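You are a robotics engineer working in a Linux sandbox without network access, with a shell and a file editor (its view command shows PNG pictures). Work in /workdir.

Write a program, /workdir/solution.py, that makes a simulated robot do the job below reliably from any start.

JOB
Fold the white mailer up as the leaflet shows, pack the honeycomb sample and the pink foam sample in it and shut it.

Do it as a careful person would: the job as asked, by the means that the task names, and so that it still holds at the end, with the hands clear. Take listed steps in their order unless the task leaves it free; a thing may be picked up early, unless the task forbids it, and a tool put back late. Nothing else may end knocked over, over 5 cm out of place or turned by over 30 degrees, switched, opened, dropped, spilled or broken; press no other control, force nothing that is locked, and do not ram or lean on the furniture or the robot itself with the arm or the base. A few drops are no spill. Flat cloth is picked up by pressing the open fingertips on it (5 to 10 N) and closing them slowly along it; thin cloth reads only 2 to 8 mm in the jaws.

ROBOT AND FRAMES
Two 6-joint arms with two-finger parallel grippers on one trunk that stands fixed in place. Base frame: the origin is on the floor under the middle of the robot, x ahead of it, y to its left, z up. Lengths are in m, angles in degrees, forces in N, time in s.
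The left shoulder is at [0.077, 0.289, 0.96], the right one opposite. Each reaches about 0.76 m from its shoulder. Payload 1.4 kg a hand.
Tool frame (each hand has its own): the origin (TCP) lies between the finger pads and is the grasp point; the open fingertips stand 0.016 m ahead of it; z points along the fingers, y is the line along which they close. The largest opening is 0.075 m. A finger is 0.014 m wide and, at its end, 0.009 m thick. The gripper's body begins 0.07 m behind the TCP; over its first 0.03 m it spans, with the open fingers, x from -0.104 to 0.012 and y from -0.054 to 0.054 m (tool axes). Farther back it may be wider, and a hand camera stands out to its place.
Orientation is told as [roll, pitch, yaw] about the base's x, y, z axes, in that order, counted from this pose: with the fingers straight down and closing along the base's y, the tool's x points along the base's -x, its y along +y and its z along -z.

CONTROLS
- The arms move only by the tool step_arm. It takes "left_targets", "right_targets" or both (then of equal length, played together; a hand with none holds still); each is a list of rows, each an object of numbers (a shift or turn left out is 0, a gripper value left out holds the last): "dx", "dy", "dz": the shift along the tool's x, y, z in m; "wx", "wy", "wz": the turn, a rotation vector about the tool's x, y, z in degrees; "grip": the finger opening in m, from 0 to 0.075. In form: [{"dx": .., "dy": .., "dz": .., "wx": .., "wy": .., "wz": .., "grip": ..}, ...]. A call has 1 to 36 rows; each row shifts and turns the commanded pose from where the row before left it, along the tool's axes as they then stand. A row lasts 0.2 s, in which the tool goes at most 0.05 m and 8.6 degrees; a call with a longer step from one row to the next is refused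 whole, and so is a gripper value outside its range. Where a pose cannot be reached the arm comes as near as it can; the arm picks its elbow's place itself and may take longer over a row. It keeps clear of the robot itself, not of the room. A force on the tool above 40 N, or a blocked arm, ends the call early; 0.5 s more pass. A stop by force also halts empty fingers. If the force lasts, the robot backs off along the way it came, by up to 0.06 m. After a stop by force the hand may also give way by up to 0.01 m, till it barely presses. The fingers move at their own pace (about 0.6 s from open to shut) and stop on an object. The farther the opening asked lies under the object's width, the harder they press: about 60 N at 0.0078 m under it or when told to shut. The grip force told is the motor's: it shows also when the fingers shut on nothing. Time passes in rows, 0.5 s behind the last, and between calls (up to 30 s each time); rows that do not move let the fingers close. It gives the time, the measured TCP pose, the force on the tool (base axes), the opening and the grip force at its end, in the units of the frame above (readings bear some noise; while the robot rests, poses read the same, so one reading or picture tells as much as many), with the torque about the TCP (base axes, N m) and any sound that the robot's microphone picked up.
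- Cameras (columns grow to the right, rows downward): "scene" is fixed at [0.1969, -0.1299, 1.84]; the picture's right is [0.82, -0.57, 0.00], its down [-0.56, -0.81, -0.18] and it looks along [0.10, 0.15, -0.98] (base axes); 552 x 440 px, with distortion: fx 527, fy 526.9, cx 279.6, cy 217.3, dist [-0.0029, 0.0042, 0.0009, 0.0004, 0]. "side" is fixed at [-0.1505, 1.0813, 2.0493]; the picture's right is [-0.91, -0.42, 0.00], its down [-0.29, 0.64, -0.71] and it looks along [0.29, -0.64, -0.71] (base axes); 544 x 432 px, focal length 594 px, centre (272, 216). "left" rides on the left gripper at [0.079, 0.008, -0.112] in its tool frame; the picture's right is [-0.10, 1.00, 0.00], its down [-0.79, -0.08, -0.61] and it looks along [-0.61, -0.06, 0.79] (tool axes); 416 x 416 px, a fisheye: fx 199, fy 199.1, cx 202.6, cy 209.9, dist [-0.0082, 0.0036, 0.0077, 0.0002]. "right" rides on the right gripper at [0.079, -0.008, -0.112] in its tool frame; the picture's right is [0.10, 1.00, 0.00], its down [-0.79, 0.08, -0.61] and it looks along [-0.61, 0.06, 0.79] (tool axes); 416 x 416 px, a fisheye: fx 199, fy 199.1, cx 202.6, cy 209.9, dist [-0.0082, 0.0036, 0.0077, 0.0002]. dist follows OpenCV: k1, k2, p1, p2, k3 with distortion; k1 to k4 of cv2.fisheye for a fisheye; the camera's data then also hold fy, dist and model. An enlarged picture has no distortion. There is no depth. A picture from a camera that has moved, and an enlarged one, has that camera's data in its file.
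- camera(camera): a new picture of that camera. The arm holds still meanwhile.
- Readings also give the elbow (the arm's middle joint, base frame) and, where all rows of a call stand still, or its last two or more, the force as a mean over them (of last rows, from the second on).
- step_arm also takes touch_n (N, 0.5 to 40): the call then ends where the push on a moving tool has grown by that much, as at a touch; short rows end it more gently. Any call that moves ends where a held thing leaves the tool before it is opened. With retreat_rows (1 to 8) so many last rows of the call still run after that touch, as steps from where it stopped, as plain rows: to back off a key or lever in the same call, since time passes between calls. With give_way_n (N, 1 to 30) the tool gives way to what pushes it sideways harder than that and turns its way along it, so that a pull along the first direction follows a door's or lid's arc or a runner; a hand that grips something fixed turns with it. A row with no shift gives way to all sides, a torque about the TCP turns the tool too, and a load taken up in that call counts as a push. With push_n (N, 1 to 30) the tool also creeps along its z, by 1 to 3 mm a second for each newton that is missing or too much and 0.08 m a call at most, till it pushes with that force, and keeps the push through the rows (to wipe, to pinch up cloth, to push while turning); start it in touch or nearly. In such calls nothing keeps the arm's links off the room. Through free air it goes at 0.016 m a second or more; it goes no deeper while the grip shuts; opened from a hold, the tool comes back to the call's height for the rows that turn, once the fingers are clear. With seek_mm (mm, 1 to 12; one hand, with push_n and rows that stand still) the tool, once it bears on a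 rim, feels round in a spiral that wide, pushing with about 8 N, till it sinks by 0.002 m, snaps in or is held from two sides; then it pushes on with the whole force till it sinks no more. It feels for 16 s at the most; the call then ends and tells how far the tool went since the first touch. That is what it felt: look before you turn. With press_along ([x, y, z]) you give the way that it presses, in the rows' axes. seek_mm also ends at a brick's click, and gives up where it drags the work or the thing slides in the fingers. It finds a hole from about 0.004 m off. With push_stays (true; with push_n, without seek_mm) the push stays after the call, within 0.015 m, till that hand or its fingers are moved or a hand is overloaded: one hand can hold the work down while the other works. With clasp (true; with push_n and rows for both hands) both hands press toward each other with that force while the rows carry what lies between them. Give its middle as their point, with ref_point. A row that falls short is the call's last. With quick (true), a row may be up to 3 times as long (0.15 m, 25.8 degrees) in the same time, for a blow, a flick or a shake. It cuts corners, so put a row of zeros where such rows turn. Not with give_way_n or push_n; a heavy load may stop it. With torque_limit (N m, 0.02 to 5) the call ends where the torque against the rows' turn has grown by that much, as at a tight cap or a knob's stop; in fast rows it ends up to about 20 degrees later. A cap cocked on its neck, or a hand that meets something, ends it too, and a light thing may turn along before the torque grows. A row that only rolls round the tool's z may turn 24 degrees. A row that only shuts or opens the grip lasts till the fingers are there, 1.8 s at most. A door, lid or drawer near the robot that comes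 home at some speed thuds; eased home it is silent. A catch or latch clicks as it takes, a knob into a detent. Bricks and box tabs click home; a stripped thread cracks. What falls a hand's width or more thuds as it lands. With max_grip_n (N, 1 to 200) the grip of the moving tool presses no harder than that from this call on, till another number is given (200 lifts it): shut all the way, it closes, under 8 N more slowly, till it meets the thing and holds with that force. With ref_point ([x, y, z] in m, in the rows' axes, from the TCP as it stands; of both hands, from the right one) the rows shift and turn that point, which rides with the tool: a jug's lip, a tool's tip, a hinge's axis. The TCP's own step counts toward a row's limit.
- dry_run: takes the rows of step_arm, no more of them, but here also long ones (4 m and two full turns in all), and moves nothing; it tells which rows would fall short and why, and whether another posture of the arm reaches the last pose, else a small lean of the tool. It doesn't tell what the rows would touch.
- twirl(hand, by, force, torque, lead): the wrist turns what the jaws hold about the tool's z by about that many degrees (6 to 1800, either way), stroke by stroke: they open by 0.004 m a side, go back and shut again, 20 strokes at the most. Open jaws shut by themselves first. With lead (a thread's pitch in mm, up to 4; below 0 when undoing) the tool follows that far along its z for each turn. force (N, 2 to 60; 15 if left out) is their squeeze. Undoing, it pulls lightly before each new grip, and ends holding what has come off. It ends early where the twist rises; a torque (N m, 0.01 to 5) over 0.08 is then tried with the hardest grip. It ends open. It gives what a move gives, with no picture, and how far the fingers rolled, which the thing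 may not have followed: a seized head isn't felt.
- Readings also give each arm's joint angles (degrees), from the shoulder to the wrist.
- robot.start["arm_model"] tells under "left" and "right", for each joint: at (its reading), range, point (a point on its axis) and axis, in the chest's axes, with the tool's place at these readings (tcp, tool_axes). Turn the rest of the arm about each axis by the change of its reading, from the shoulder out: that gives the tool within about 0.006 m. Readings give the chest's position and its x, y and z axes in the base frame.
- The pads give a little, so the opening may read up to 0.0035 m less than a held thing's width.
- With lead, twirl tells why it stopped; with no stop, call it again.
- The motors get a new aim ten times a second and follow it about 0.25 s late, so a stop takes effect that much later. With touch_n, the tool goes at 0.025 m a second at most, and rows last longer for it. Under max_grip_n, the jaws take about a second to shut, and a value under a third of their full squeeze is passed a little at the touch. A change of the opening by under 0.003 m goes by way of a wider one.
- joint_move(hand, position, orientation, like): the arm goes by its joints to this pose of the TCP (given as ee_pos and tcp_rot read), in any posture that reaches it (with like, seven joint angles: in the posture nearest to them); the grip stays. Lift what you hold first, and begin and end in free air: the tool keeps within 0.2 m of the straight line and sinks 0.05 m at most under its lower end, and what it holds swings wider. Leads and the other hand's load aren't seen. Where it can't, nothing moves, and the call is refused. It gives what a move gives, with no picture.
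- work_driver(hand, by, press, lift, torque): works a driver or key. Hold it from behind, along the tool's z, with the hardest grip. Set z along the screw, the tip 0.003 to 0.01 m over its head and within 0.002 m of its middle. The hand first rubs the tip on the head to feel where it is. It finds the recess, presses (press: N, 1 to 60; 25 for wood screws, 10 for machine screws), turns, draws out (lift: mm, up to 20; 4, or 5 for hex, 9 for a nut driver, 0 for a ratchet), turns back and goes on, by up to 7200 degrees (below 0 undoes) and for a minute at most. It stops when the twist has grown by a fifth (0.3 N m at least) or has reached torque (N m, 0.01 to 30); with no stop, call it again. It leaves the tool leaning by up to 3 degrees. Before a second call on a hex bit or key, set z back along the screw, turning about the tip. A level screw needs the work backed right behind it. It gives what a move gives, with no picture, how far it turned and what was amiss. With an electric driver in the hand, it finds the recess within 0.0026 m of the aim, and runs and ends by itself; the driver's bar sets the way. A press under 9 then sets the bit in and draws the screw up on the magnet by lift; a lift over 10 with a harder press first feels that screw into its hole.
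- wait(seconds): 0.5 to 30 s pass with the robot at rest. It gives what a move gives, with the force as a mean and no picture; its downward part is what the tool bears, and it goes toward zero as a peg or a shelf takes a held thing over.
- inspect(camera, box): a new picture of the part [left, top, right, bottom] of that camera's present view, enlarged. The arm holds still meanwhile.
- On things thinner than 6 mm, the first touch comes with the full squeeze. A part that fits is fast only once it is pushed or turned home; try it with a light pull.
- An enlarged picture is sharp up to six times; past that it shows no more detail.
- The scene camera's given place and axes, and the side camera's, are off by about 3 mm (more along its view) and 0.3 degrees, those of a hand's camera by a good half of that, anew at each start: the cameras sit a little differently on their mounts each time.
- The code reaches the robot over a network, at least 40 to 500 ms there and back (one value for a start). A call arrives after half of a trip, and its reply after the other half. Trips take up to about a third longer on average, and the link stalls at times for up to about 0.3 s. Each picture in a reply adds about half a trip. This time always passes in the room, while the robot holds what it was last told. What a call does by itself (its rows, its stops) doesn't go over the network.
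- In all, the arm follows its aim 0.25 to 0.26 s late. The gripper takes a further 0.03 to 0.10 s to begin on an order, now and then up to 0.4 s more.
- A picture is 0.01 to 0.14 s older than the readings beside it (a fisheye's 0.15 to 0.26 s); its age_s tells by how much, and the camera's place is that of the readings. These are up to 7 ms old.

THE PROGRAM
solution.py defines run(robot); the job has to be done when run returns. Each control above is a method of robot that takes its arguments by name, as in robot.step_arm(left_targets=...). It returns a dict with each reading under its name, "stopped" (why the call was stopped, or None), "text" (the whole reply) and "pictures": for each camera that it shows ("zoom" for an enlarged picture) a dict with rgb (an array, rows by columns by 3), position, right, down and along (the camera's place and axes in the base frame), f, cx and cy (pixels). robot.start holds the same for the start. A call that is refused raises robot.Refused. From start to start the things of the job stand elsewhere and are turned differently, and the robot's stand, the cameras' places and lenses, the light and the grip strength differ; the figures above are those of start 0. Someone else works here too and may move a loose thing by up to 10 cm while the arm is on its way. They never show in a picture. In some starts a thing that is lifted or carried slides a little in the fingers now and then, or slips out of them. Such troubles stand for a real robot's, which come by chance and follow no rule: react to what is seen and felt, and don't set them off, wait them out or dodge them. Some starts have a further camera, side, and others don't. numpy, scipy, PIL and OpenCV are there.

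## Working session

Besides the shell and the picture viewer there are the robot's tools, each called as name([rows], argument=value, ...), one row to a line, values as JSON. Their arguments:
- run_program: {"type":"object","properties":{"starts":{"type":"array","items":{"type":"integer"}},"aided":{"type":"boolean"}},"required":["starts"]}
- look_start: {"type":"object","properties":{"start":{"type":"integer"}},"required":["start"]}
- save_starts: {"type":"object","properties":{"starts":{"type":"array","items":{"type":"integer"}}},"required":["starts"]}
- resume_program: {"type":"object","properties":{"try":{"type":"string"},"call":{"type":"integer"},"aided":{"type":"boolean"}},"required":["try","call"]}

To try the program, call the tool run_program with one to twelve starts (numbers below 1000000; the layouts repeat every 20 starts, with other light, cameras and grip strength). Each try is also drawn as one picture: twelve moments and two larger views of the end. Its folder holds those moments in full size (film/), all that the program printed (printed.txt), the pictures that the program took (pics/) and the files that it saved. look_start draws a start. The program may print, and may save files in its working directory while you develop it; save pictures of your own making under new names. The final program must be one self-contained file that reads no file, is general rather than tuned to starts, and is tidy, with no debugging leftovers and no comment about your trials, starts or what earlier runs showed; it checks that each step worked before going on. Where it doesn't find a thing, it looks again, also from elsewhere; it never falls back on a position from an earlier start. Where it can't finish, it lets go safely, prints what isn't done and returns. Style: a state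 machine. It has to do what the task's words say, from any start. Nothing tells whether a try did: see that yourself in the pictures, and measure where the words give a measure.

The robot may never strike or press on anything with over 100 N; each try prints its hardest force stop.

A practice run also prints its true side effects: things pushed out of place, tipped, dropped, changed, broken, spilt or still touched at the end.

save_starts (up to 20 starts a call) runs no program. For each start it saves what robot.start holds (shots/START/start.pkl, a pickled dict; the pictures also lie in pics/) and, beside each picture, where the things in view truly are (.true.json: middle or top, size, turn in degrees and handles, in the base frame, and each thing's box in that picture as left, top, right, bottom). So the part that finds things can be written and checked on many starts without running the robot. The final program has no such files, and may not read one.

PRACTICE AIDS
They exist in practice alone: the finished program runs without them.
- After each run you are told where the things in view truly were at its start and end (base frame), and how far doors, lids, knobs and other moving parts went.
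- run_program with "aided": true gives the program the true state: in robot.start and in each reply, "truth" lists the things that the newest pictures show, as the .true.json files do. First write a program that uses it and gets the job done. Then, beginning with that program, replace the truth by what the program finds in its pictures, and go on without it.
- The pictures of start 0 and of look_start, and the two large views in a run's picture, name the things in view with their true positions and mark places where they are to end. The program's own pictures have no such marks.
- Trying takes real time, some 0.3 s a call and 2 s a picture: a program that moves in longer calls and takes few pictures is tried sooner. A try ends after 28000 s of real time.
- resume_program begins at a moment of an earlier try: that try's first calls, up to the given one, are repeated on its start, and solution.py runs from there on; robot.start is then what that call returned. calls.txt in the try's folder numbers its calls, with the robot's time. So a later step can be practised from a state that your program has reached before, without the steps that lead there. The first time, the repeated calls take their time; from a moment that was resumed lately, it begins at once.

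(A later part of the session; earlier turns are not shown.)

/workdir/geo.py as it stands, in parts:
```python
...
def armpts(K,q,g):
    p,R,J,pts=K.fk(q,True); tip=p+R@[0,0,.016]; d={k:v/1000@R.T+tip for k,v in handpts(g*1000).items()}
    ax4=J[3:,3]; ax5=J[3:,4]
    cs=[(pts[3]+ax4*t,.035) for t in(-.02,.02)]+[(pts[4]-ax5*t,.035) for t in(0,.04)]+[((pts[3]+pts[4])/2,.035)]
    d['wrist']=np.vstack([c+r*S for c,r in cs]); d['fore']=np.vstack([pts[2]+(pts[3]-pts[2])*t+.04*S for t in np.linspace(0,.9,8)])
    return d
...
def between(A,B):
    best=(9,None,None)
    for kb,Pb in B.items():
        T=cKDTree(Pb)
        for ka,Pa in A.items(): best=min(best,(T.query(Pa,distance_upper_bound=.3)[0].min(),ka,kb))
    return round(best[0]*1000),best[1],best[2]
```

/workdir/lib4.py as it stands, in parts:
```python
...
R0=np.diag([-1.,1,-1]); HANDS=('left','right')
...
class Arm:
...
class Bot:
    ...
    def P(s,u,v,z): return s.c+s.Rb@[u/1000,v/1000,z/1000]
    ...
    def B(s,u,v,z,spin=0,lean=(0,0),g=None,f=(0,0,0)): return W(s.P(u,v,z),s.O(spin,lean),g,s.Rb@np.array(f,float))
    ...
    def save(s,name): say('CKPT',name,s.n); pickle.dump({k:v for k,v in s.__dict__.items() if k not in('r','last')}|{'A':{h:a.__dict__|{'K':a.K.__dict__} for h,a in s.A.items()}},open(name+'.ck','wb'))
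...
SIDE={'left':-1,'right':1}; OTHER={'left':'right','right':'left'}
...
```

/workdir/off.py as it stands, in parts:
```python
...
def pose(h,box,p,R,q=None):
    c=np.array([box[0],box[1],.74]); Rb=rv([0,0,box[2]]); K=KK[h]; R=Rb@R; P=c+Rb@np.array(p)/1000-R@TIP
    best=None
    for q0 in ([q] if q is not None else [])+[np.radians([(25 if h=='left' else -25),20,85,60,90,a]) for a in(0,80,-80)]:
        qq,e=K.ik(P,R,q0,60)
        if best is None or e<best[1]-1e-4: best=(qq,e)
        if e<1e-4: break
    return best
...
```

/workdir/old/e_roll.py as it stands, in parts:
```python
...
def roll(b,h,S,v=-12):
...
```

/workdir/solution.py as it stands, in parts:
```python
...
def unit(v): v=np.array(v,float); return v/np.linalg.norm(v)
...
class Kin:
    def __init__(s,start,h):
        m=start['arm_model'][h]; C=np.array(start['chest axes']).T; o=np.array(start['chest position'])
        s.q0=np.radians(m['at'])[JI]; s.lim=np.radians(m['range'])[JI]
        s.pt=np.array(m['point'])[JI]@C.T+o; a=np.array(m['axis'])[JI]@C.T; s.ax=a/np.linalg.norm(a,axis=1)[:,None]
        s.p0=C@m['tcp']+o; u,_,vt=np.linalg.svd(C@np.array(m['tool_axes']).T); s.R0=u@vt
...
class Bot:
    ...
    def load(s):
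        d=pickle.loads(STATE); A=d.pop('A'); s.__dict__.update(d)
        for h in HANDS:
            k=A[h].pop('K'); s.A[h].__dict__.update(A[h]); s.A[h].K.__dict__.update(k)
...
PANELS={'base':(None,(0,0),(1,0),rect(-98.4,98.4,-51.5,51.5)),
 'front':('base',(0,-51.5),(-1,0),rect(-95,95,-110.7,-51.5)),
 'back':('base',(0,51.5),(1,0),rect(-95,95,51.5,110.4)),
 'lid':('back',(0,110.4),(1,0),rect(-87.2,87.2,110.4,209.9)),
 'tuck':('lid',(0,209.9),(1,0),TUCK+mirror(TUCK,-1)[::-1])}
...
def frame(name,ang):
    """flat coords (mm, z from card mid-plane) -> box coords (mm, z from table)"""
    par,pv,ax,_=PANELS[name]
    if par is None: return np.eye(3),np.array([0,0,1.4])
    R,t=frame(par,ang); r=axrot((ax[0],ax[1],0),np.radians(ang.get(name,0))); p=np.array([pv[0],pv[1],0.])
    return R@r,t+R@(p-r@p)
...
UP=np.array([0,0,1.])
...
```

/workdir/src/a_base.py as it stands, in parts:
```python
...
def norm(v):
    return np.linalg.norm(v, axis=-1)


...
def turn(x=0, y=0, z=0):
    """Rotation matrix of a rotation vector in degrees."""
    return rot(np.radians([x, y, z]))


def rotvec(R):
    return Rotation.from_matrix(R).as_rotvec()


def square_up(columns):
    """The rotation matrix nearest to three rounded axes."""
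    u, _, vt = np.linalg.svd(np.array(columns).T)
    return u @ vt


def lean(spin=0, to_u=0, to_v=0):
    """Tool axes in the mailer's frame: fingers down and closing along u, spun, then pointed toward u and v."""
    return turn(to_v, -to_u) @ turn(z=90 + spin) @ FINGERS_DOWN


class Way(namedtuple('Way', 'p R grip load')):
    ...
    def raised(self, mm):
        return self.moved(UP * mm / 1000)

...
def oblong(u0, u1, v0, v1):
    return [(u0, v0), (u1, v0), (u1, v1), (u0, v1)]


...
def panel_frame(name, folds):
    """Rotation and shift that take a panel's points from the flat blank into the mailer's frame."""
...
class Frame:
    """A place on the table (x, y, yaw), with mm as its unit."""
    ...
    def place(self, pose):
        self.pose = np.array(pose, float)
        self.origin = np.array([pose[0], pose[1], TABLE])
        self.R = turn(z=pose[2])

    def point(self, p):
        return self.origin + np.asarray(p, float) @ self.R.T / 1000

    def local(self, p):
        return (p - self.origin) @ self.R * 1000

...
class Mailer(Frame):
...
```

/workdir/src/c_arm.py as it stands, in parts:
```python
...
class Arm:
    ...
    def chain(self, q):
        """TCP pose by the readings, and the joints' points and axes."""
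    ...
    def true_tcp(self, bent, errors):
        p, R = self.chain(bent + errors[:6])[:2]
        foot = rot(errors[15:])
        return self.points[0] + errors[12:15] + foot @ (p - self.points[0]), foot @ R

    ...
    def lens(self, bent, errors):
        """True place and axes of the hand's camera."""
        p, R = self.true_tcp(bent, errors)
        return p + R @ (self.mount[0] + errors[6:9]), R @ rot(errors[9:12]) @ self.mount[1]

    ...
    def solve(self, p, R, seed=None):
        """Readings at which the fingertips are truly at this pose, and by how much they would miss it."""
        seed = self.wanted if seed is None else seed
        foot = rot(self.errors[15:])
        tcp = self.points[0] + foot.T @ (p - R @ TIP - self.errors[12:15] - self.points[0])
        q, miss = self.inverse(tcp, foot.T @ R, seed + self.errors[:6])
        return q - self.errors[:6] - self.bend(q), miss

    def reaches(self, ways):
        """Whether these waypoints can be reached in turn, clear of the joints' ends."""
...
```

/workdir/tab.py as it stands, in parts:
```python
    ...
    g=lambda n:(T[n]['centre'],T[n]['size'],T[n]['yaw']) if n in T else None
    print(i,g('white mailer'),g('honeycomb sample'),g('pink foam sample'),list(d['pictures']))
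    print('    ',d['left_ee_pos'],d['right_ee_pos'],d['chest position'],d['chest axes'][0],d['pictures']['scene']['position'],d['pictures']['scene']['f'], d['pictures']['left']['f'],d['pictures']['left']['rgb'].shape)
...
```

View /workdir/v/a.png

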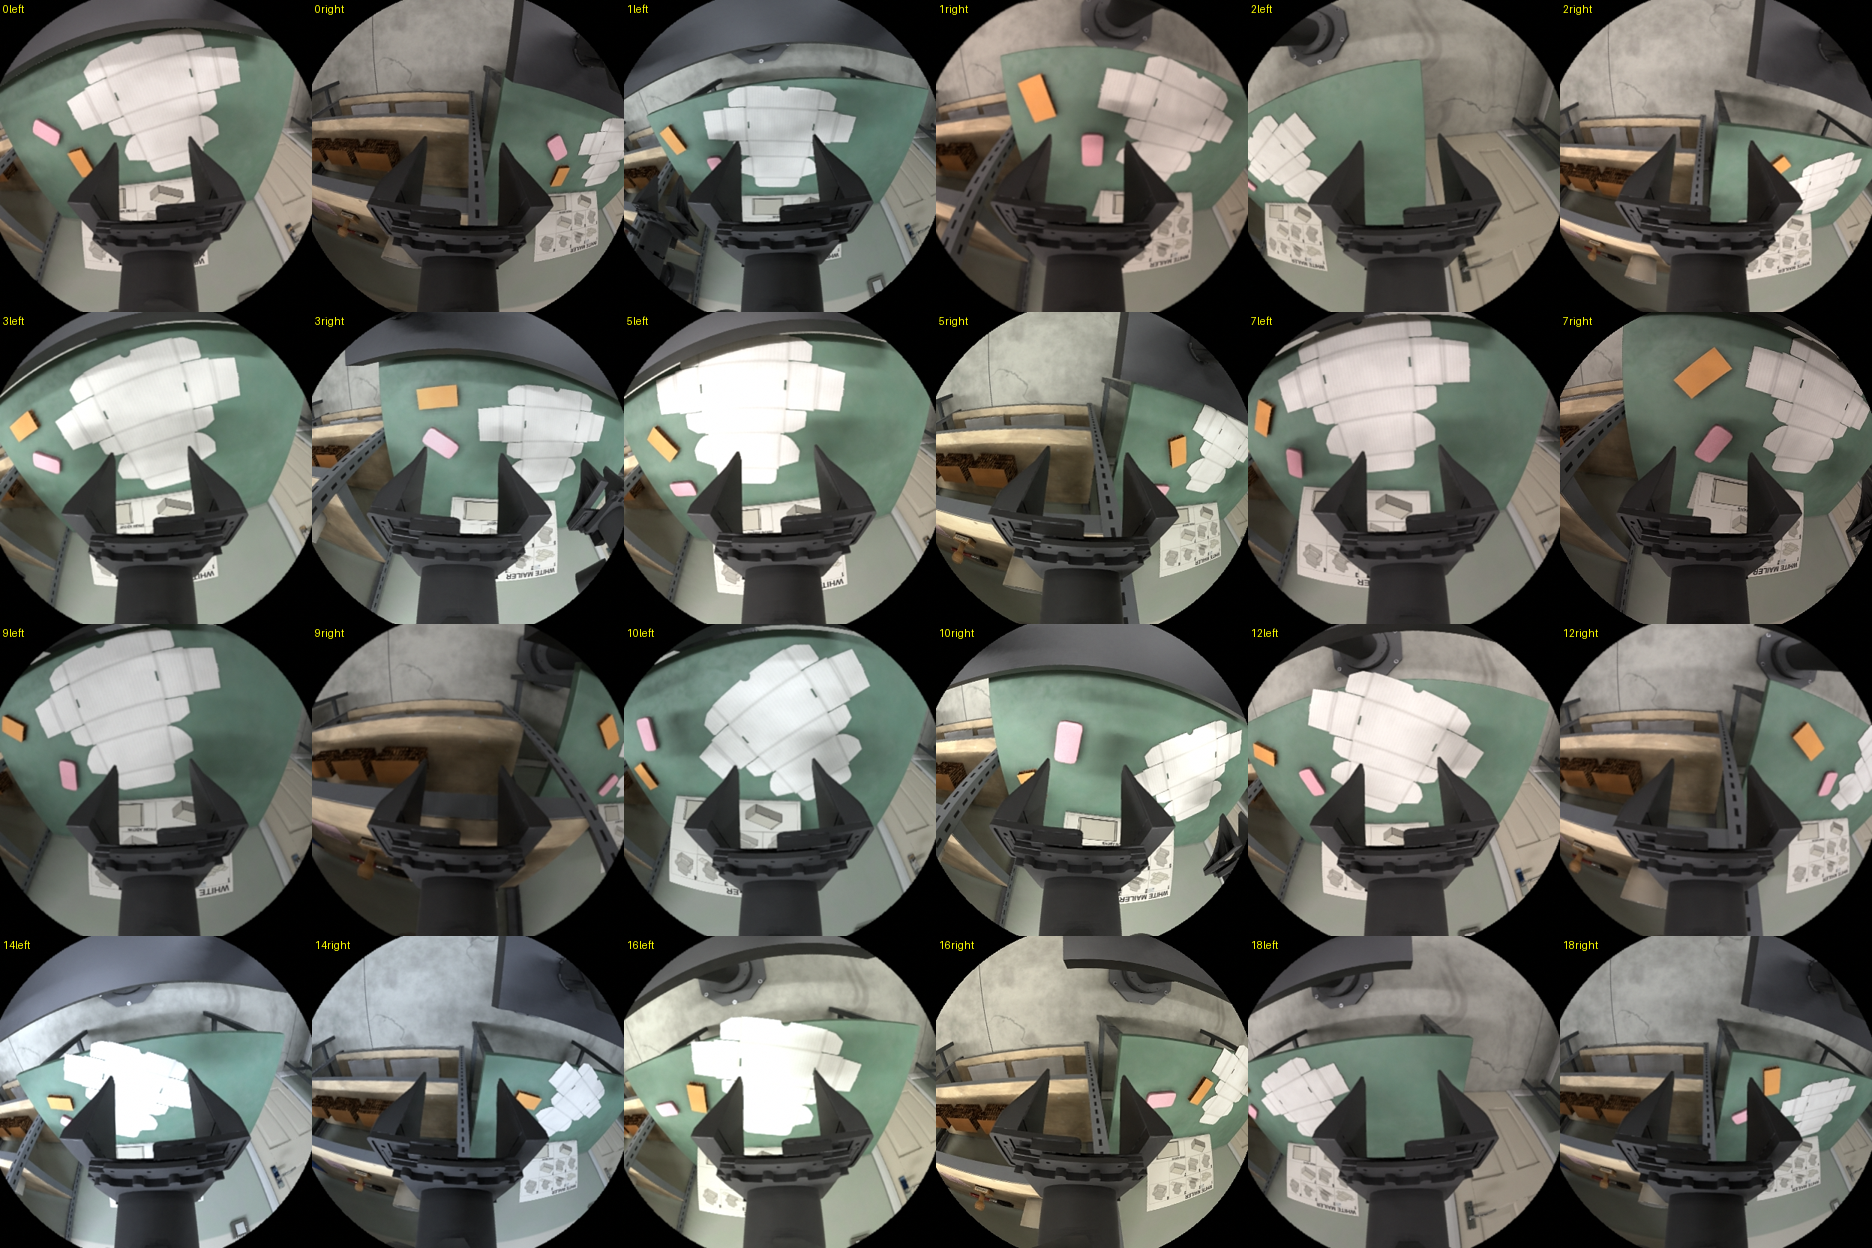

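```bash
cd /workdir && cat > src/b_see.py <<'E'
# ---------------------------------------------------------------- seeing

TINTS = {'card': (0, 0), 'table': (0.21, 0.10), 'honeycomb': (-0.34, 0.49), 'foam': (-0.25, -0.09)}  # log G/R, G/B
SAMPLE_HALF = np.array([50, 27])
SAMPLE_HEIGHT = {'honeycomb': 18, 'foam': 17}


def picture_pose(picture):
    return np.array(picture['position']), square_up([picture[axis] for axis in ('right', 'down', 'along')])


def ramp(x, low, high):
    return np.clip((x - low) / (high - low), 0, 1)


class View:
    """A picture sorted by colour, its camera's pose, and the doubt in that pose (m, radians)."""

    def __init__(self, picture, lens, axes, doubt):
        self.picture, self.lens, self.axes, self.doubt = picture, lens, axes, np.repeat(doubt, 3)
        red, green, blue = cv2.split(cv2.GaussianBlur(picture['rgb'].astype(np.float32), (0, 0), 0.6) + 1)
        tint = np.log(np.dstack([green / red, green / blue]))
        table = (tint.sum(2) > 0.2) & (np.abs(tint[..., 0] - tint[..., 1] - 0.1) < 0.35) & (green > 45)
        table = cv2.erode(table.astype(np.uint8), np.ones((5, 5))) > 0
        cast, level = (np.median(tint[table], 0) - TINTS['table'], np.median(green[table])) if table.any() else (0, 120)
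        tint = tint - cast * ramp(green, 256, 240)[..., None]
        self.red, self.light = red, green / level
        self.maps = {name: (ramp(norm(tint - colour), 0.1 + 0.3 * norm(colour), 0.05 + 0.2 * norm(colour))
                            * ramp(self.light, 0.3, 0.45)).astype(np.float32) for name, colour in TINTS.items()}
        self.maps['card'] = (ramp(norm(tint), 0.17, 0.1) * ramp(self.light, 0.65, 0.9)).astype(np.float32)

    def project(self, points):
        c, q = self.picture, (points - self.lens) @ self.axes
        if c.get('model') == 'fisheye':
            off_axis = norm(q[..., :2]) + 1e-9
            angle = np.arctan2(off_axis, q[..., 2])
            xy = q[..., :2] * (angle * np.polyval([*c['dist'][::-1], 1], angle ** 2) / off_axis)[..., None]
        else:
            xy = q[..., :2] / np.maximum(q[..., 2:], 1e-3)
        return xy * [c['f'], c.get('fy', c['f'])] + [c['cx'], c['cy']]

    @staticmethod
    def read(image, pixels):
        pixels = pixels.astype(np.float32)
        rows = pixels.reshape(-1, *pixels.shape[-2:])
        return cv2.remap(image, rows, None, cv2.INTER_LINEAR).reshape(pixels.shape[:-1])


def rim_of(outline, spacing=6):
    """Points along a convex outline, and the outward normal at each."""
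    corners = np.array([(*corner, 0) for corner in outline], float)
    points, normals = [], []
    for a, b in zip(corners, np.roll(corners, -1, 0)):
        count, out = int(norm(b - a) / spacing), unit(np.cross(b - a, UP))
        points += [a + (b - a) * (k + 0.5) / count for k in range(count)]
        normals += [out * np.sign(out @ (a - corners.mean(0)))] * count
    return np.array(points), np.array(normals)


def lineage(name):
    return [name] + lineage(PANELS[name].parent) if name else []


RIMS = [rim_of(panel.outline) for panel in PANELS.values()]
OWNER = np.concatenate([[i] * len(points) for i, (points, _) in enumerate(RIMS)])
HANGS_ON = np.array([[fold in lineage(name) for fold in PANELS] for name in PANELS])


class Shape:
    """The mailer's panels and their rims in the base frame."""

    def __init__(self, mailer):
        frames = [panel_frame(name, mailer.folds) for name in PANELS]
        self.frames = [(mailer.R @ R, mailer.point(t)) for R, t in frames]
        self.points = np.vstack([points @ R.T / 1000 + t for (points, _), (R, t) in zip(RIMS, self.frames)])
        self.outward = np.vstack([normals @ R.T for (_, normals), (R, _) in zip(RIMS, self.frames)])
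        self.faces = np.array([R[:, 2] for R, _ in self.frames])[OWNER]
        axes = np.array([R @ [*panel.axis, 0] for panel, (R, _) in zip(PANELS.values(), self.frames)])
        pivots = np.array([R @ [*panel.pivot, 0] / 1000 + t for panel, (R, t) in zip(PANELS.values(), self.frames)])
        hinges = np.cross(axes, self.points[:, None] - pivots) * HANGS_ON[OWNER][..., None]
        shifts = np.broadcast_to(np.eye(3)[:2], (len(OWNER), 2, 3))
        spin = np.cross(UP, self.points - mailer.origin)[:, None]
        self.motions = np.hstack([shifts, np.radians(spin), np.radians(hinges)])    # by x, y, yaw and each fold

    def cast(self, lens, points):
        """For the rays from the lens through these points: how far beyond each point (m) the first panel is hit."""
        beyond = np.full(len(points), np.inf)
        for (rim, normals), (R, t) in zip(RIMS, self.frames):
            eye, rays = (lens - t) @ R, (points - lens) @ R
            share = -eye[2] / (rays[:, 2] + 1e-12)
            spots = 1000 * (eye + rays * share[:, None])
            hit = (share > 0) & (spots @ normals.T <= (rim * normals).sum(1)).all(1)
            beyond[hit] = np.minimum(beyond, (share - 1) * norm(rays))[hit]
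        return beyond


def slopes(view, points, normals):
    """How many pixels each point goes along its picture normal for a metre's shift along x, y and z."""
    pixels = view.project(points)
    return ((view.project(points[:, None] + np.eye(3) * 1e-4) - pixels[:, None]) * normals[:, None]).sum(2) / 1e-4


class Edges:
    """The rims that a view should show: where they lie in it, and how they move with the mailer and the camera."""

    def __init__(self, view, shape):
        sight = view.lens - shape.points
        toward = shape.faces * np.sign((shape.faces * sight).sum(1))[:, None]
        points = shape.points + toward * (HALF_CARD / 1000 * ((shape.outward * sight).sum(1) < 0))[:, None]
        across = unit(np.cross(np.cross(shape.faces, shape.outward), sight))
        across *= np.sign((across * shape.outward).sum(1))[:, None]
        margin = 3 * across * norm(sight)[:, None] / view.picture['f']
        shown = (shape.cast(view.lens, shape.points) > -0.004) & ((toward * unit(sight)).sum(1) > 0.15)
        shown &= np.isinf(shape.cast(view.lens, points + margin))
        self.index, points = np.flatnonzero(shown), points[shown]
        self.pixels = view.project(points)
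        along = view.project(points + 0.001 * np.cross(shape.faces, shape.outward)[shown]) - self.pixels
        self.normals = unit(along[:, ::-1] * [1, -1])
        self.normals *= np.sign(((view.project(points + margin[shown]) - self.pixels) * self.normals).sum(1))[:, None]
        slope = slopes(view, points, self.normals)
        self.by_mailer = np.einsum('nkj,nj->nk', shape.motions[shown], slope)
        self.by_camera = np.hstack([-slope, np.cross(slope, points - view.lens)])

    def match(self, view, spread):
        """Offset of the likeliest card edge from each rim point, and the trust in it."""
        steps = np.arange(-1, 1.01, 1 / 40) * (2 + 2.5 * spread)[:, None]

        def read(image, shift):
            return view.read(image, self.pixels[:, None] + (steps + shift)[..., None] * self.normals[:, None])
        drop = read(view.red, -0.75) - read(view.red, 0.75)
        strength = np.maximum(drop, 0) / 20 * read(view.maps['card'], -2.5) * read(view.maps['table'], 2.5)
        best = np.argmax(strength * np.exp(-0.5 * (steps / (1 + 2 * spread[:, None])) ** 2), 1)[:, None]
        peak = strength ** 3 * (np.abs(steps - np.take_along_axis(steps, best, 1)) < 2)
        return (peak * steps).sum(1) / (peak.sum(1) + 1e-9), ramp(np.take_along_axis(strength, best, 1)[:, 0], 0.2, 0.6)


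def fit(views, mailer, doubt, rounds=9):
    """Moves the mailer's place and folds, and the cameras, till the model's rims lie on the edges in the views.
    Returns the doubt that is left, and the number of rim points that each view confirms."""
    doubt = np.r_[doubt, np.concatenate([view.doubt for view in views])]
    own = len(doubt) - 6 * len(views)
    moved, spread = np.zeros(len(doubt)), np.eye(len(doubt))
    for _ in range(rounds):
        shape, rows, offsets, trusts, noises = Shape(mailer), [], [], [], []
        for i, view in enumerate(views):
            edges = Edges(view, shape)
            row = np.zeros((len(edges.index), len(doubt)))
            row[:, :own], row[:, own + 6 * i:own + 6 * i + 6] = edges.by_mailer, edges.by_camera
            row *= doubt
            reach = np.minimum(np.sqrt(((row @ spread) * row).sum(1)), 14)
            offset, trust = edges.match(view, reach)
            rows.append(row), offsets.append(offset), trusts.append(trust), noises.append(0.5 + reach / 2)
        J, offset, trust, noise = map(np.concatenate, (rows, offsets, trusts, noises))
        step = np.zeros(len(doubt))
        for power in (1, 1, 1, 2, 2, 2):
            weight = trust / (1 + ((offset - J @ step) / noise) ** 2) ** power / noise ** 2
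            left = np.linalg.inv(J.T * weight @ J / 3 + np.eye(len(doubt)))
            step = left @ (J.T @ (weight * offset) / 3 - moved)
        moved, spread = moved + step, 0.35 * spread + 0.65 * left
        change = step * doubt
        mailer.place(mailer.pose + change[:3])
        for name, angle in zip(PANELS, change[3:own]):
            mailer.folds[name] += angle
        for view, nudge in zip(views, change[own:].reshape(-1, 6)):
            view.lens, view.axes = view.lens + nudge[:3], rot(nudge[3:]) @ view.axes
    agree = np.split(trust * (np.abs(offset - J @ step) < 1), np.cumsum([len(row) for row in rows])[:-1])
    return (np.sqrt(np.diag(left)) * doubt)[:own], [part.sum() for part in agree]


def search(probes, centre, spans, steps):
    """The place (x, y, yaw) near the centre at which the probes agree best with the pictures, and how well.
    A probe is a view, a map of it, points in mm and the weight of the map at each point."""
    spans, steps = np.array(spans, float), np.array(steps, float)
    while True:
        xs, ys, yaws = (c + np.arange(-(span // step), span // step + 1) * step
                        for c, span, step in zip(centre, spans, steps))
        origins = np.array([(x, y, TABLE) for x in xs for y in ys])
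        scores = np.array([sum(view.read(image, view.project(origins[:, None] + points @ turn(z=yaw).T / 1000)) @ weights
                               for view, image, points, weights in probes) for yaw in yaws])
        k, i = np.unravel_index(scores.argmax(), scores.shape)
        centre = np.array([*origins[i, :2], yaws[k]])
        if steps[0] < 0.001:
            return centre, scores[k, i]
        spans, steps = steps * 1.01, steps / 3


def mailer_probes(views, mailer):
    """Card lies just inside the mailer's outline as each view sees it, and the table just outside."""
    shape, probes = Shape(mailer), []
    for view in views:
        index = Edges(view, shape).index[::3]
        points = np.vstack([shape.points[index] + shape.outward[index] * mm / 1000 for mm in (-14, -4, 4, 14)])
        weights = np.repeat([1, 1, -1, -1], len(index)) / (len(points) + 1) / len(views)
        probes.append((view, view.maps['card'] - view.maps['table'], mailer.local(points), weights))
    return probes


def sample_probes(views, name, floor):
    """A sample's colour lies just inside its outline, and not just outside."""
    rim, outward = rim_of(oblong(-SAMPLE_HALF[0], SAMPLE_HALF[0], -SAMPLE_HALF[1], SAMPLE_HALF[1]), 17)
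    layers = [(-10, 1), (-2, 1), (-2, 0), (2, 0), (2, 1), (10, 1)]
    points = np.vstack([rim + outward * mm + UP * (floor + SAMPLE_HEIGHT[name] * top) for mm, top in layers])
    weights = np.repeat([-np.sign(mm) for mm, _ in layers], len(rim)) / len(points) / len(views)
    return [(view, view.maps[name] - np.maximum(view.maps['table'], view.maps['card']), points, weights)
            for view in views]

E
cat > build.py <<'E'
"""build.py [dev [RUN ckpt]] -> solution.py"""
import sys,glob,pickle
def source(dev=False,state=None,opts=''):
    s='\n'.join(open(f).read() for f in sorted(glob.glob('/workdir/src/[a-y]_*.py')))
    if dev: s+=f'\nSTATE={state!r}\n'+open('/workdir/src/z_dev.py').read()+'\n'+opts+'\n'
    return s
if __name__=='__main__':
    a=sys.argv[1:]; opts='\n'.join(x for x in a if '=' in x); a=[x for x in a if '=' not in x]; st=None
    if len(a)>2:
        run=sorted(glob.glob(f'runs/{a[1]}*'))[-1]; st=open(f'{run}/{a[2]}.ck','rb').read(); print('resume',run,'call',a[2].split('_')[0])
    open('solution.py','w').write(source(bool(a),st,opts))
E
cat > tv1.py <<'E'
import build,pickle,json,glob,time
exec(build.source())
np.set_printoptions(precision=1,suppress=True,linewidth=200)
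for i in range(20):
    s=pickle.load(open(f'shots/{i}/start.pkl','rb')); T={}
    for f in glob.glob(f'shots/{i}/pics/*.true.json'):
        for x in json.load(open(f))['things']: T[x['name']]=x
    tr=lambda n:np.r_[T[n]['centre'][:2],T[n]['yaw']]; out=[]; t0=time.time()
    for cam in('scene','left'):
        c=s['pictures'][cam]; v=View(c,*picture_pose(c),(.003,.005) if cam=='scene' else (.008,.07))
        p,sc=search(mailer_probes([v],Mailer((.35,.15,-90))),(.38,.15,-90),(.2,.3,60),(.02,.02,8)); e=(p-tr('white mailer'))*[1e3,1e3,1]
        m=Mailer(tr('white mailer') if cam!='scene' else p); l0,a0=v.lens,v.axes; d,n=fit([v],m,np.r_[(.005,.005,2) if cam=='scene' else (1e-6,)*3,[1e-6]*17])
        out.append(f'{cam} {e} {sc:.2f} n{n[0]:.0f} '+(f'{(m.pose-tr("white mailer"))*[1e3,1e3,1]}' if cam=='scene' else f'{(v.lens-l0)*1e3} {np.degrees(rotvec(v.axes@a0.T))}'))
        if cam=='scene':
            for n,k in(('honeycomb','honeycomb sample'),('foam','pink foam sample')):
                p,sc=search(sample_probes([v],n,0),(.42,-.05,0),(.27,.42,89),(.015,.015,15)); e=(p-tr(k))*[1e3,1e3,1]; e[2]=(e[2]+90)%180-90; out.append(f'{n[0]}{e} {sc:.2f}')
    print(i,*out,round(time.time()-t0,1))
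E
python tv1.py
```

```text
0 scene [ 9.1  4.4 -0.4] 0.66 n167 [ 8.4  3.9 -0.2] h[7.4 3.1 0.8] 0.60 f[9.9 2.4 0.8] 0.81 left [  6.1 -19.3   0.4] 0.80 n210 [-1.2  0.6  4.8] [ 2.4  0.8 -0.2] 2.6
1 scene [-6.9 -8.2  0.1] 0.75 n189 [-7.  -8.2  0.2] h[ -2.2 -36.  -18.8] 0.34 f[-4.4 -8.2 -0.3] 0.73 left [-13.5 -15.6   1.3] 0.72 n202 [-3.5 -1.7 -3. ] [ 2.2 -2.2 -0.3] 2.6
2 scene [2.8 4.1 0.3] 0.89 n236 [3.1 3.8 0.2] h[ 1.8  3.6 -0.9] 0.62 f[ 1.4  3.3 -1.3] 0.65 left [  5.  -22.6   1.4] 0.37 n167 [-0.9  7.5 -4.5] [ 2.4 -2.1 -2.4] 2.7
3 scene [ 0.4 -5.9  0. ] 0.74 n185 [ 1.4 -4.7  0.1] h[-2.7 -2.9 -1.6] 0.56 f[-3.9 -4.2  2.3] 0.30 left [ -7.  -19.2   5.3] 0.78 n226 [-1.5  5.3 -2.3] [ 2.6 -1.7 -4.7] 2.5
4 scene [1.9 4.2 0. ] 0.83 n213 [6.7 2.3 0. ] h[6.  4.  0.9] 0.57 f[ 5.1  4.7 -2.4] 0.67 left [3.3 6.4 0.3] 0.66 n170 [-1.4  3.   4.1] [-0.8  0.4 -1. ] 2.5
5 scene [-0.8  4.   0. ] 0.73 n178 [0.7 5.5 0.3] h[-0.2  3.3  1. ] 0.65 f[-1.   2.9 -1.9] 0.65 left [ 12.5 -16.7   3.6] 0.53 n168 [9.  7.  4.1] [ 1.6  2.5 -2.8] 2.3
6 scene [-2.6 -7.  -0.2] 0.80 n209 [-3.1 -6.5 -0.3] h[-0.6 -6.8 -0.6] 0.58 f[-0.4 -5.4 -0.9] 0.69 left [-13.   -1.9  -0.5] 0.73 n207 [-4.2 -3.7 -4.6] [ 0.8 -2.7  0.5] 2.4
7 scene [-1.2  3.6  0.3] 0.71 n188 [0.4 4.  0.2] h[ 1.6  4.7 -0.9] 0.63 f[1.4 5.1 0.3] 0.50 left [  4.7 -12.    1.5] 0.65 n188 [2.8 1.  3.9] [ 1.4  0.9 -0.6] 2.7
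8 scene [ 1.8 -0.6  0.1] 0.65 n170 [ 1.4  0.2 -0.2] h[ 0.3  1.1 -0.9] 0.58 f[-2.6  9.6 19.3] 0.23 left [ 1.  12.7 -3.5] 0.83 n216 [-7.9 -3.6  3.6] [-1.8 -0.8  2.8] 2.5
9 scene [-8.   0.6  0.6] 0.74 n196 [-7.   3.2  0.6] h[-5.1  3.3 -1.3] 0.54 f[-4.6  3.9  1.2] 0.70 left [6.9 3.6 0.3] 0.80 n212 [1.4 2.9 5.8] [-0.8  1.3 -0.5] 2.4
10 scene [0.5 4.7 0.3] 0.78 n201 [1.1 4.7 0.4] h[6.  7.6 2.1] 0.51 f[ 3.8  7.4 -0.8] 0.39 left [-3.2 -5.6 -1.8] 0.85 n220 [-0.  -0.6 -0.8] [ 0.6 -0.6  1.7] 2.8
11 scene [-3.9 -2.   0.2] 0.63 n162 [-3.3 -4.5  0.2] h[-6.3 -6.6  7. ] 0.25 f[ -42.3 -105.3  -11.6] 0.18 left [-20.9  38.   -3. ] 0.51 n198 [-20.   -8.4  -9.9] [-5.1 -6.8  3.5] 2.9
12 scene [-4.8 10.3 -0.2] 0.57 n148 [-3.9 11.1  0.4] h[-3.6  5.9 -0.1] 0.58 f[-132.  -151.4   47.9] 0.28 left [-4.1  5.8 -2.9] 0.70 n180 [-0.  -0.6 -0.1] [-1.3 -0.7  2.4] 2.7
13 scene [-4.4  0.9  0.2] 0.65 n156 [-3.   2.7  0.1] h[-4.2  1.9  0.2] 0.59 f[-2.6  2.7 -3.7] 0.65 left [ -1.5 -10.2   1.1] 0.76 n193 [-1.2  3.8  2.9] [ 0.9 -0.5 -1. ] 2.7
14 scene [-1.3  5.2  0. ] 0.72 n190 [1.6 5.9 0.1] h[0.9 6.4 0.1] 0.62 f[ 1.8  7.4 -1.1] 0.68 left [  6.1 -26.6   3.9] 0.40 n149 [ 6.1  3.6 -2.5] [ 3.7  0.  -1.8] 2.8
15 scene [ 4.8 -0.4 -0.4] 0.64 n170 [ 5.7  0.6 -0.1] h[ 5.7  1.  -0.1] 0.55 f[ 6.7 -1.1  1.1] 0.77 left [  7.7 -21.1  -1. ] 0.41 n170 [6.7 0.2 4.9] [3.1 2.6 0.9] 2.6
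16 scene [-0.5 -3.5  0.4] 0.76 n189 [-2.5 -1.1  0.5] h[1.1 0.2 0.7] 0.61 f[-26.9 155.   68.1] 0.27 left [6.9 0.2 3.7] 0.58 n161 [0.6 3.  5.2] [ 0.6  0.9 -2.7] 2.8
17 scene [ 7.5 13.7  0.1] 0.92 n236 [ 7.9 12.3  0.1] h[5.4 8.3 0.9] 0.62 f[4.3 8.3 0. ] 0.75 left [14.1  5.5  0.4] 0.74 n220 [4.7 3.8 5.1] [-1.2  3.  -0.7] 2.8
18 scene [1.8 1.1 0. ] 0.90 n239 [ 1.2  1.3 -0.1] h[ 0.7 -0.1  1.4] 0.55 f[2.1 2.3 1.2] 0.70 left [-21.2   5.6  -3.3] 0.58 n169 [-2.3 -2.8  0.9] [-1.2  0.2  2.9] 2.9
19 scene [4.7 3.6 0.4] 0.62 n159 [2.9 1.1 0.3] h[ 1.1 -0.4  0.2] 0.61 f[ 2.8 -1.3 -0.2] 0.73 left [ 4.  -6.1  1.9] 0.60 n165 [2.5 4.6 0.8] [ 0.4  0.5 -1.5] 2.8
```

```bash
cd /workdir && cat > tk1.py <<'E'
import build,pickle,json,glob,time,geo
exec(build.source())
np.set_printoptions(precision=2,suppress=True,linewidth=200)
class K:
    def __init__(s,a): s.a=a
    def fk(s,q,full):
        p,R,pts,axs=s.a.chain(q); return p,R,np.vstack([np.cross(axs,p-pts).T,axs.T]),pts
def feas(a,w):
    a.wanted=a.solve(np.array([.3,-.15,.9]),FINGERS_DOWN,np.radians([30,20,90,70,90,30]))[0]
    if not a.reaches([w.raised(70),w]): return False
    q=a.solve(w.p,w.R)[0]; P=geo.armpts(K(a),q,.075)
    return min(np.maximum(Q[:,0]-.169,Q[:,2]-.845).min() for Q in P.values())>.005
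for i in range(20):
    s=pickle.load(open(f'shots/{i}/start.pkl','rb')); T={}
    for f in glob.glob(f'shots/{i}/pics/*.true.json'):
        for x in json.load(open(f))['things']: T[x['name']]=x
    tr=lambda n:np.r_[T[n]['centre'][:2],T[n]['yaw']]; a=Arm(s,'right'); out=[]
    if i==0:
        for bp in((.4,.13,-85),(.38,.19,-85),(.38,.13,-85),(.38,.10,-85),(.38,.13,-100)):
            print(bp,[(sp,t) for sp in(90,-90) for t in(0,10,20,30,40,50) if feas(a,Frame(bp).way((0,0,8),lean(sp,-t,0)))])
    for k in('honeycomb sample','pink foam sample'):
        p=tr(k); out.append([[t for t in(-20,-10,0,10,20,30,40,50) if feas(a,Frame(p+[0,0,f]).way((0,0,5),lean(90,-t,0)))] for f in(0,180)])
    print(i,out, s['chest position'], a.points[0])
E
python tk1.py
```

```text
(0.4, 0.13, -85) [(90, 30), (90, 40), (90, 50)]
(0.38, 0.19, -85) [(90, 30), (90, 40), (90, 50)]
(0.38, 0.13, -85) [(90, 20), (90, 30), (90, 40), (90, 50)]
(0.38, 0.1, -85) [(90, 10), (90, 20), (90, 30), (90, 40), (90, 50)]
(0.38, 0.13, -100) [(90, 20), (90, 30), (90, 40), (90, 50)]
0 [[[0, 10, 20, 30, 40, 50], []], [[-20, -10, 0, 10, 20, 30, 40, 50], []]] [-0.0, -0.0, 0.9599] [ 0.06 -0.3   0.92]
1 [[[], [-20, -10, 0, 10, 20, 30, 40, 50]], [[0, 10, 20, 30, 40, 50], []]] [-0.0001, 0.0001, 0.96] [ 0.06 -0.3   0.92]
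2 [[[], [-20, -10, 0, 10, 20, 30, 40, 50]], [[20, 30, 40, 50], []]] [0.0, 0.0001, 0.9603] [ 0.06 -0.3   0.92]
3 [[[-20, -10, 0, 10, 20], [-20, -10, 0, 10, 20, 30, 40]], [[-20, -10, 0, 10, 20, 30, 40, 50], []]] [0.0002, -0.0, 0.9602] [ 0.06 -0.3   0.92]
4 [[[], [-20, -10, 0, 10, 20, 30, 40, 50]], [[], [20, 30, 40, 50]]] [0.0, 0.0, 0.96] [ 0.06 -0.3   0.92]
5 [[[], [-20, -10, 0, 10, 20, 30, 40]], [[-20, -10, 0, 10, 20], [-20, -10, 0, 10, 20, 30, 40, 50]]] [0.0, -0.0, 0.9601] [ 0.06 -0.3   0.92]
6 [[[-20, -10, 0, 10, 20, 30, 40, 50], []], [[-20, -10, 0, 10, 20, 30], [-20, -10, 0, 10, 20, 30, 40, 50]]] [-0.0, 0.0001, 0.9599] [ 0.06 -0.3   0.92]
7 [[[0, 10], [-20, -10, 0, 10, 20]], [[-10, 0, 10, 20, 30, 40, 50], []]] [0.0, -0.0, 0.96] [ 0.06 -0.3   0.92]
8 [[[-20, -10, 0, 10, 20, 30, 40, 50], []], [[-20, -10, 0, 10, 20, 30, 40, 50], []]] [-0.0001, 0.0, 0.96] [ 0.06 -0.3   0.92]
9 [[[], [-20, -10, 0, 10, 20, 30, 40, 50]], [[30, 40, 50], []]] [0.0001, -0.0002, 0.96] [ 0.06 -0.3   0.92]
10 [[[], [-10, 0, 10, 20, 30, 40, 50]], [[], [-20, -10, 0, 10, 20]]] [-0.0001, 0.0001, 0.96] [ 0.06 -0.3   0.92]
11 [[[-20, -10, 0, 10, 20, 30], [-20, -10, 0, 10, 20, 30, 40]], [[-20], [-10, 0, 10, 20, 30, 40, 50]]] [0.0002, 0.0001, 0.9599] [ 0.06 -0.3   0.92]
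12 [[[-20, -10, 0, 10, 20, 30, 40, 50], []], [[10, 20, 30, 40, 50], []]] [-0.0, 0.0001, 0.9599] [ 0.06 -0.3   0.92]
13 [[[-20, -10, 0, 10, 20, 30, 40, 50], [-20, -10, 0, 10, 20]], [[-20, -10, 0, 10, 20, 30], [-20, -10, 0, 10, 20, 30, 40, 50]]] [0.0, 0.0001, 0.96] [ 0.06 -0.3   0.92]
14 [[[-20, -10, 0, 10], [-20, -10, 0, 10, 20, 30, 40, 50]], [[], [10, 20, 30, 40, 50]]] [-0.0, -0.0, 0.9601] [ 0.06 -0.3   0.92]
15 [[[20, 30, 40, 50], [-20, -10, 0]], [[-20, -10, 0, 10, 20, 30, 40, 50], [-20, -10, 0]]] [0.0, 0.0, 0.9601] [ 0.06 -0.3   0.92]
16 [[[0, 10, 20, 30, 40, 50], []], [[-20, -10, 0, 10, 20], [-20, -10, 0, 10, 20, 30, 40, 50]]] [0.0001, -0.0001, 0.96] [ 0.06 -0.3   0.92]
17 [[[-20, -10, 0, 10, 20, 30, 40, 50], []], [[], [-10, 0, 10, 20, 30, 40, 50]]] [0.0, 0.0, 0.9601] [ 0.06 -0.3   0.92]
18 [[[-20, -10, 0, 10, 20, 30, 40, 50], []], [[], [0, 10, 20, 30, 40, 50]]] [0.0, 0.0, 0.96] [ 0.06 -0.3   0.92]
19 [[[], [-20, -10, 0, 10, 20, 30, 40, 50]], [[], [30, 40, 50]]] [0.0001, 0.0002, 0.9601] [ 0.06 -0.3   0.92]
```

```bash
cd /workdir && cat > tv2.py <<'E'
import build,pickle,json,glob,time
exec(build.source())
from PIL import Image
ims=[]
for i in (10,16,17,12):
    s=pickle.load(open(f'shots/{i}/start.pkl','rb')); row=[]
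    for cam in('scene','side','right'):
        c=s['pictures'][cam]; v=View(c,*picture_pose(c),(.003,.005))
        X,Y=np.meshgrid(np.arange(.75,.05,-.002),np.arange(.1,-.6,-.002),indexing='ij'); P=np.dstack([X,Y,0*X+.74])
        im=cv2.remap(c['rgb'],v.project(P).astype(np.float32),None,cv2.INTER_LINEAR)
        for k in range(25,350,50): im[k,::3]=(255,255,0)
        for k in range(0,350,50): im[::3,k]=(255,255,0)
        cv2.putText(im,f'{i} {cam} {np.round(v.lens,2)}',(3,12),0,.4,(255,0,0)); row.append(im)
    ims.append(np.vstack(row))
Image.fromarray(np.hstack(ims)).save('v/a.png')
E
python tv2.py
```

```text
(no output)
```

View /workdir/v/a.png

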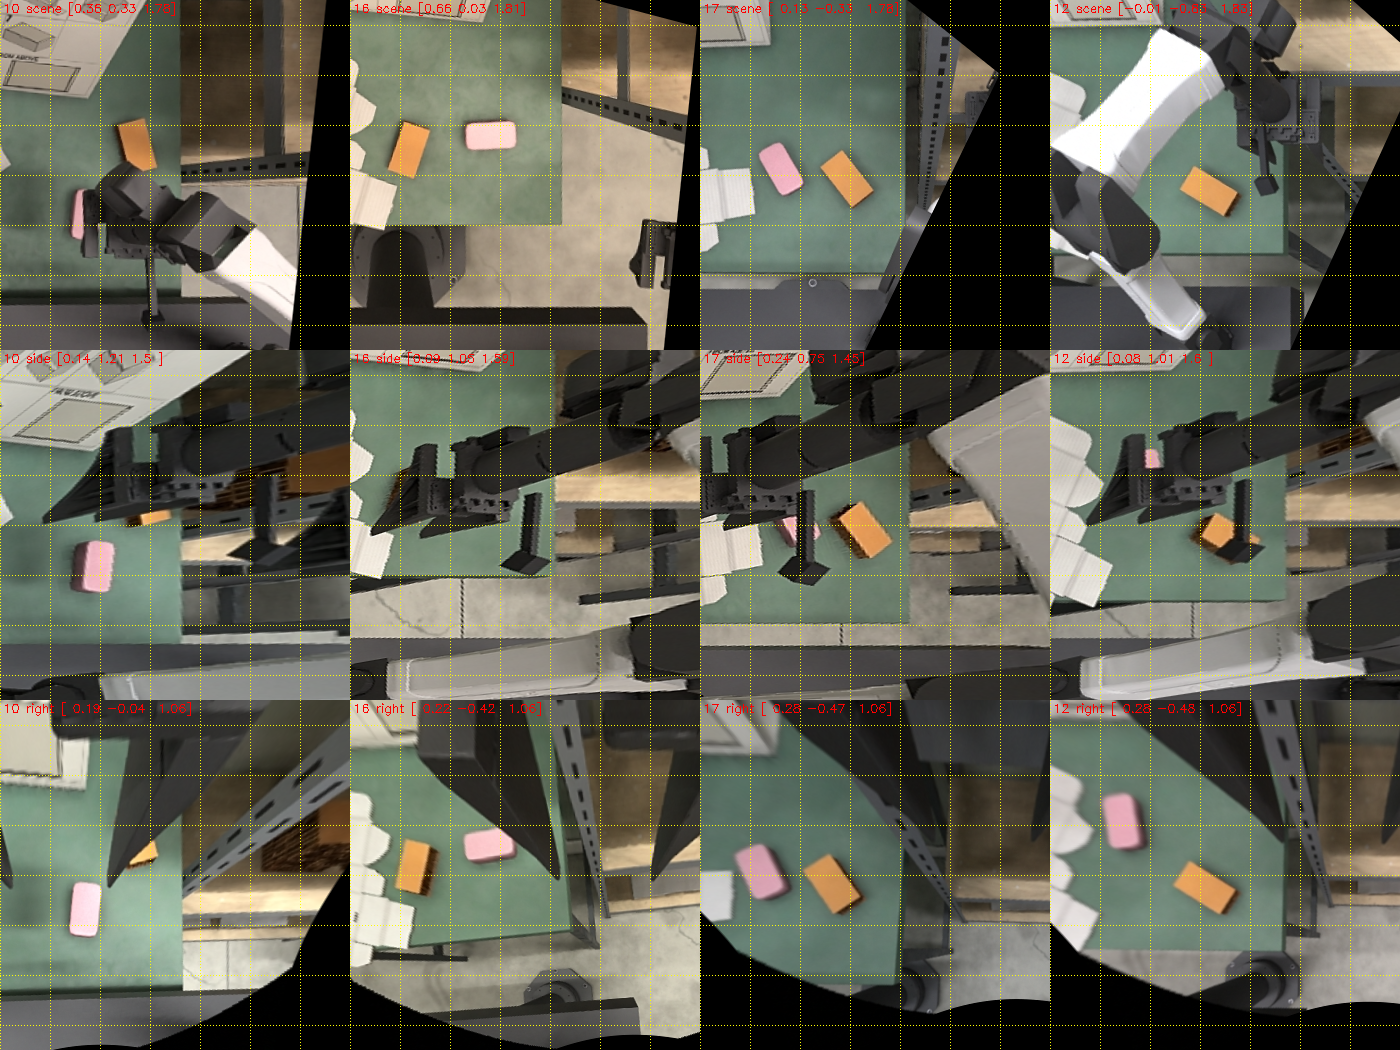

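```bash
cd /workdir && cat > tk2.py <<'E'
exec(open('tk1.py').read().split('def feas')[0])
s=pickle.load(open('shots/19/start.pkl','rb')); rs=np.random.RandomState(0)
pr=np.array([.03]*6+[.002]*3+[.003]*3+[.002]*3+[.004,.02,.004])
def jac(a,q,tip):
    def f(e):
        if tip: p,R=a.true_tcp(q,e); return p+R@TIP
        p,R=a.lens(q,e); p0,R0=a.lens(q,0*e); t=a.true_tcp(q,0*e); t=t[0]+t[1]@TIP; w=rotvec(R@R0.T); return np.r_[(p+np.cross(w,t-p0))/.0005,w/.002]
    return np.array([(f(e*1e-3)-f(0*e))/1e-3 for e in np.diag(pr)]).T
crit={'left':[((-107,200,2),(0,0,0))]*3+[((40,-50,40),(-90,20,0)),((40,-70,30),(-90,20,40)),((-130,65,14),(60,30,20)),((-130,-65,14),(60,30,10)),((-229,-22,2),(0,0,0)),((-229,-22,2),(0,0,0)),((-95,-10,30),(0,0,28)),((-120,50,110),(90,55,0)),((45,0,130),(-90,8,20)),((45,-40,80),(-90,8,28)),((-50,-51,32),(-90,28,0))],
 'right':[((30,5,6),(70,-30,28)),((130,65,14),(-60,-30,20)),((130,-65,14),(-60,-30,10)),((229,-22,2),(0,0,0)),((229,-22,2),(0,0,0)),((95,-10,30),(0,0,28)),((70,50,100),(90,-58,0)),((120,50,110),(90,-78,0)),((64,40,180),(90,-78,0)),((45,63,5),(0,-50,-3)),((55,-51,32),(90,-30,0)),((80,0,10),(90,-20,0)),((370,50,5),(30,-20,0))]}
for h in HANDS:
    a=Arm(s,h); sg=SIDE[h]; o=Arm(s,OTHER[h]); seed=np.radians([0 if h=='left' else 40,35,95,45,90,0]); a.wanted=seed
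    boxes=[Frame((x,.18,-81)) for x in(.315,.38)]; B=Frame((.35,.18,-81)); M=Shape(Mailer(B.pose))
    hw=B.way((-sg*230,-10,130),lean(0,sg*25,5)); oq=o.solve(hw.p,hw.R,np.radians([40 if h=='left' else 0,35,95,45,90,0]))[0]; OP=geo.armpts(K(o),oq,0.)
    Cq=[a.solve(*Frame((.38,.16,-85)).way(p,lean(*l))[:2],seed)[0] for p,l in crit[h]]; Jc=np.vstack([jac(a,q,1) for q in Cq]); C=[]
    while len(C)<260:
        p=(sg*rs.randint(-2,24)*10,rs.randint(-5,20)*10,rs.choice([50,60,80,120])); l=(rs.randint(-9,10)*10,-sg*rs.randint(-1,7)*10,rs.randint(-1,4)*10); good=True
        for b in boxes:
            w=b.way(p,lean(*l))
            if not a.reaches([w]): good=False; break
            q=a.solve(w.p,w.R)[0]; P=geo.armpts(K(a),q,0.)
            if min(Q[:,2].min() for Q in P.values())<.78 or max(Q[:,0].max() for Q in P.values())>b.pose[0]+.25 or min(np.maximum(Q[:,0]-.169,Q[:,2]-.845).min() for Q in P.values())<.025 or abs(q[5])>1.8 or abs(q[3])>1.35 or q[2]<.7: good=False; break
        if not good or geo.between(P,OP)[0]<60: continue
        w=B.way(p,lean(*l)); q=a.solve(w.p,w.R)[0]; v=View.__new__(View); v.picture=s['pictures'][h]; v.lens,v.axes=a.lens(q,a.errors); E=Edges(v,M); x=E.pixels-[203,210]
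        vis=(norm(x)<195)&(x[:,1]<np.interp(np.abs(x[:,0]),[0,45,90,120],[-12,45,70,200]))
        if vis.sum()<150: continue
        C.append((p,l,q,jac(a,q,0),vis.sum()))
    cost=lambda S:np.sqrt(np.trace(Jc@np.linalg.inv(np.eye(18)+sum(C[i][3].T@C[i][3] for i in S))@Jc.T)/len(Cq))*1e3
    S=[]
    for n in range(8):
        S.append(min((i for i in range(len(C)) if i not in S),key=lambda i:cost(S+[i]))); print(h,n,C[S[-1]][:2],C[S[-1]][4],np.degrees(C[S[-1]][2]).round(),round(cost(S),2))
E
python tk2.py
```

```text
left 0 ((-50, 130, np.int64(50)), (-80, 20, 10)) 177 [  5.  31. 107.  27.  73. -64.] 4.01
left 1 ((-10, -10, np.int64(80)), (60, 0, 30)) 177 [ 23.  -5. 150.   8. 105.  88.] 2.48
left 2 ((-190, -10, np.int64(120)), (90, 50, 0)) 239 [-46.  36. 109.  70.  52.  41.] 1.32
left 3 ((-180, 60, np.int64(120)), (-40, -10, -10)) 162 [ -3.  34.  88.  69.  99. -33.] 1.01
left 4 ((-80, 150, np.int64(80)), (-80, 60, 30)) 164 [-17.  28. 129. -15.  29. -65.] 0.85
left 5 ((-20, 130, np.int64(120)), (-70, -10, 10)) 173 [ 21.  39.  77.  59. 104. -41.] 0.77
left 6 ((-30, -50, np.int64(120)), (40, -10, 30)) 196 [ 33. -14. 143.  33. 117.  78.] 0.71
left 7 ((-170, 10, np.int64(80)), (70, 40, 30)) 175 [-44.  22. 138.  18.  40.  35.] 0.65
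right 0 ((150, 130, np.int64(50)), (50, -30, 30)) 188 [ 36.  46.  88.   4.  78. -18.] 3.69
right 1 ((220, -30, np.int64(120)), (-10, -10, -10)) 218 [32. 42. 73. 70. 77. 32.] 2.18
right 2 ((180, 70, np.int64(50)), (-10, -60, 30)) 164 [ 21.  49. 115. -41.  44.  47.] 1.22
right 3 ((100, -50, np.int64(120)), (90, 10, 20)) 183 [ 67.  49.  62.  66. 112. -32.] 0.94
right 4 ((180, -40, np.int64(120)), (90, -60, 10)) 250 [ 30.  13. 134. -11.  41. -49.] 0.75
right 5 ((60, -20, np.int64(80)), (-50, -20, 30)) 177 [ 53.  30. 112.   1.  96.  93.] 0.67
right 6 ((170, 30, np.int64(50)), (-60, -40, -10)) 208 [24. 56. 79. 44. 49. 75.] 0.61
right 7 ((80, 10, np.int64(60)), (30, 10, 30)) 160 [ 61.  59.  55.  53. 120.  19.] 0.57
```

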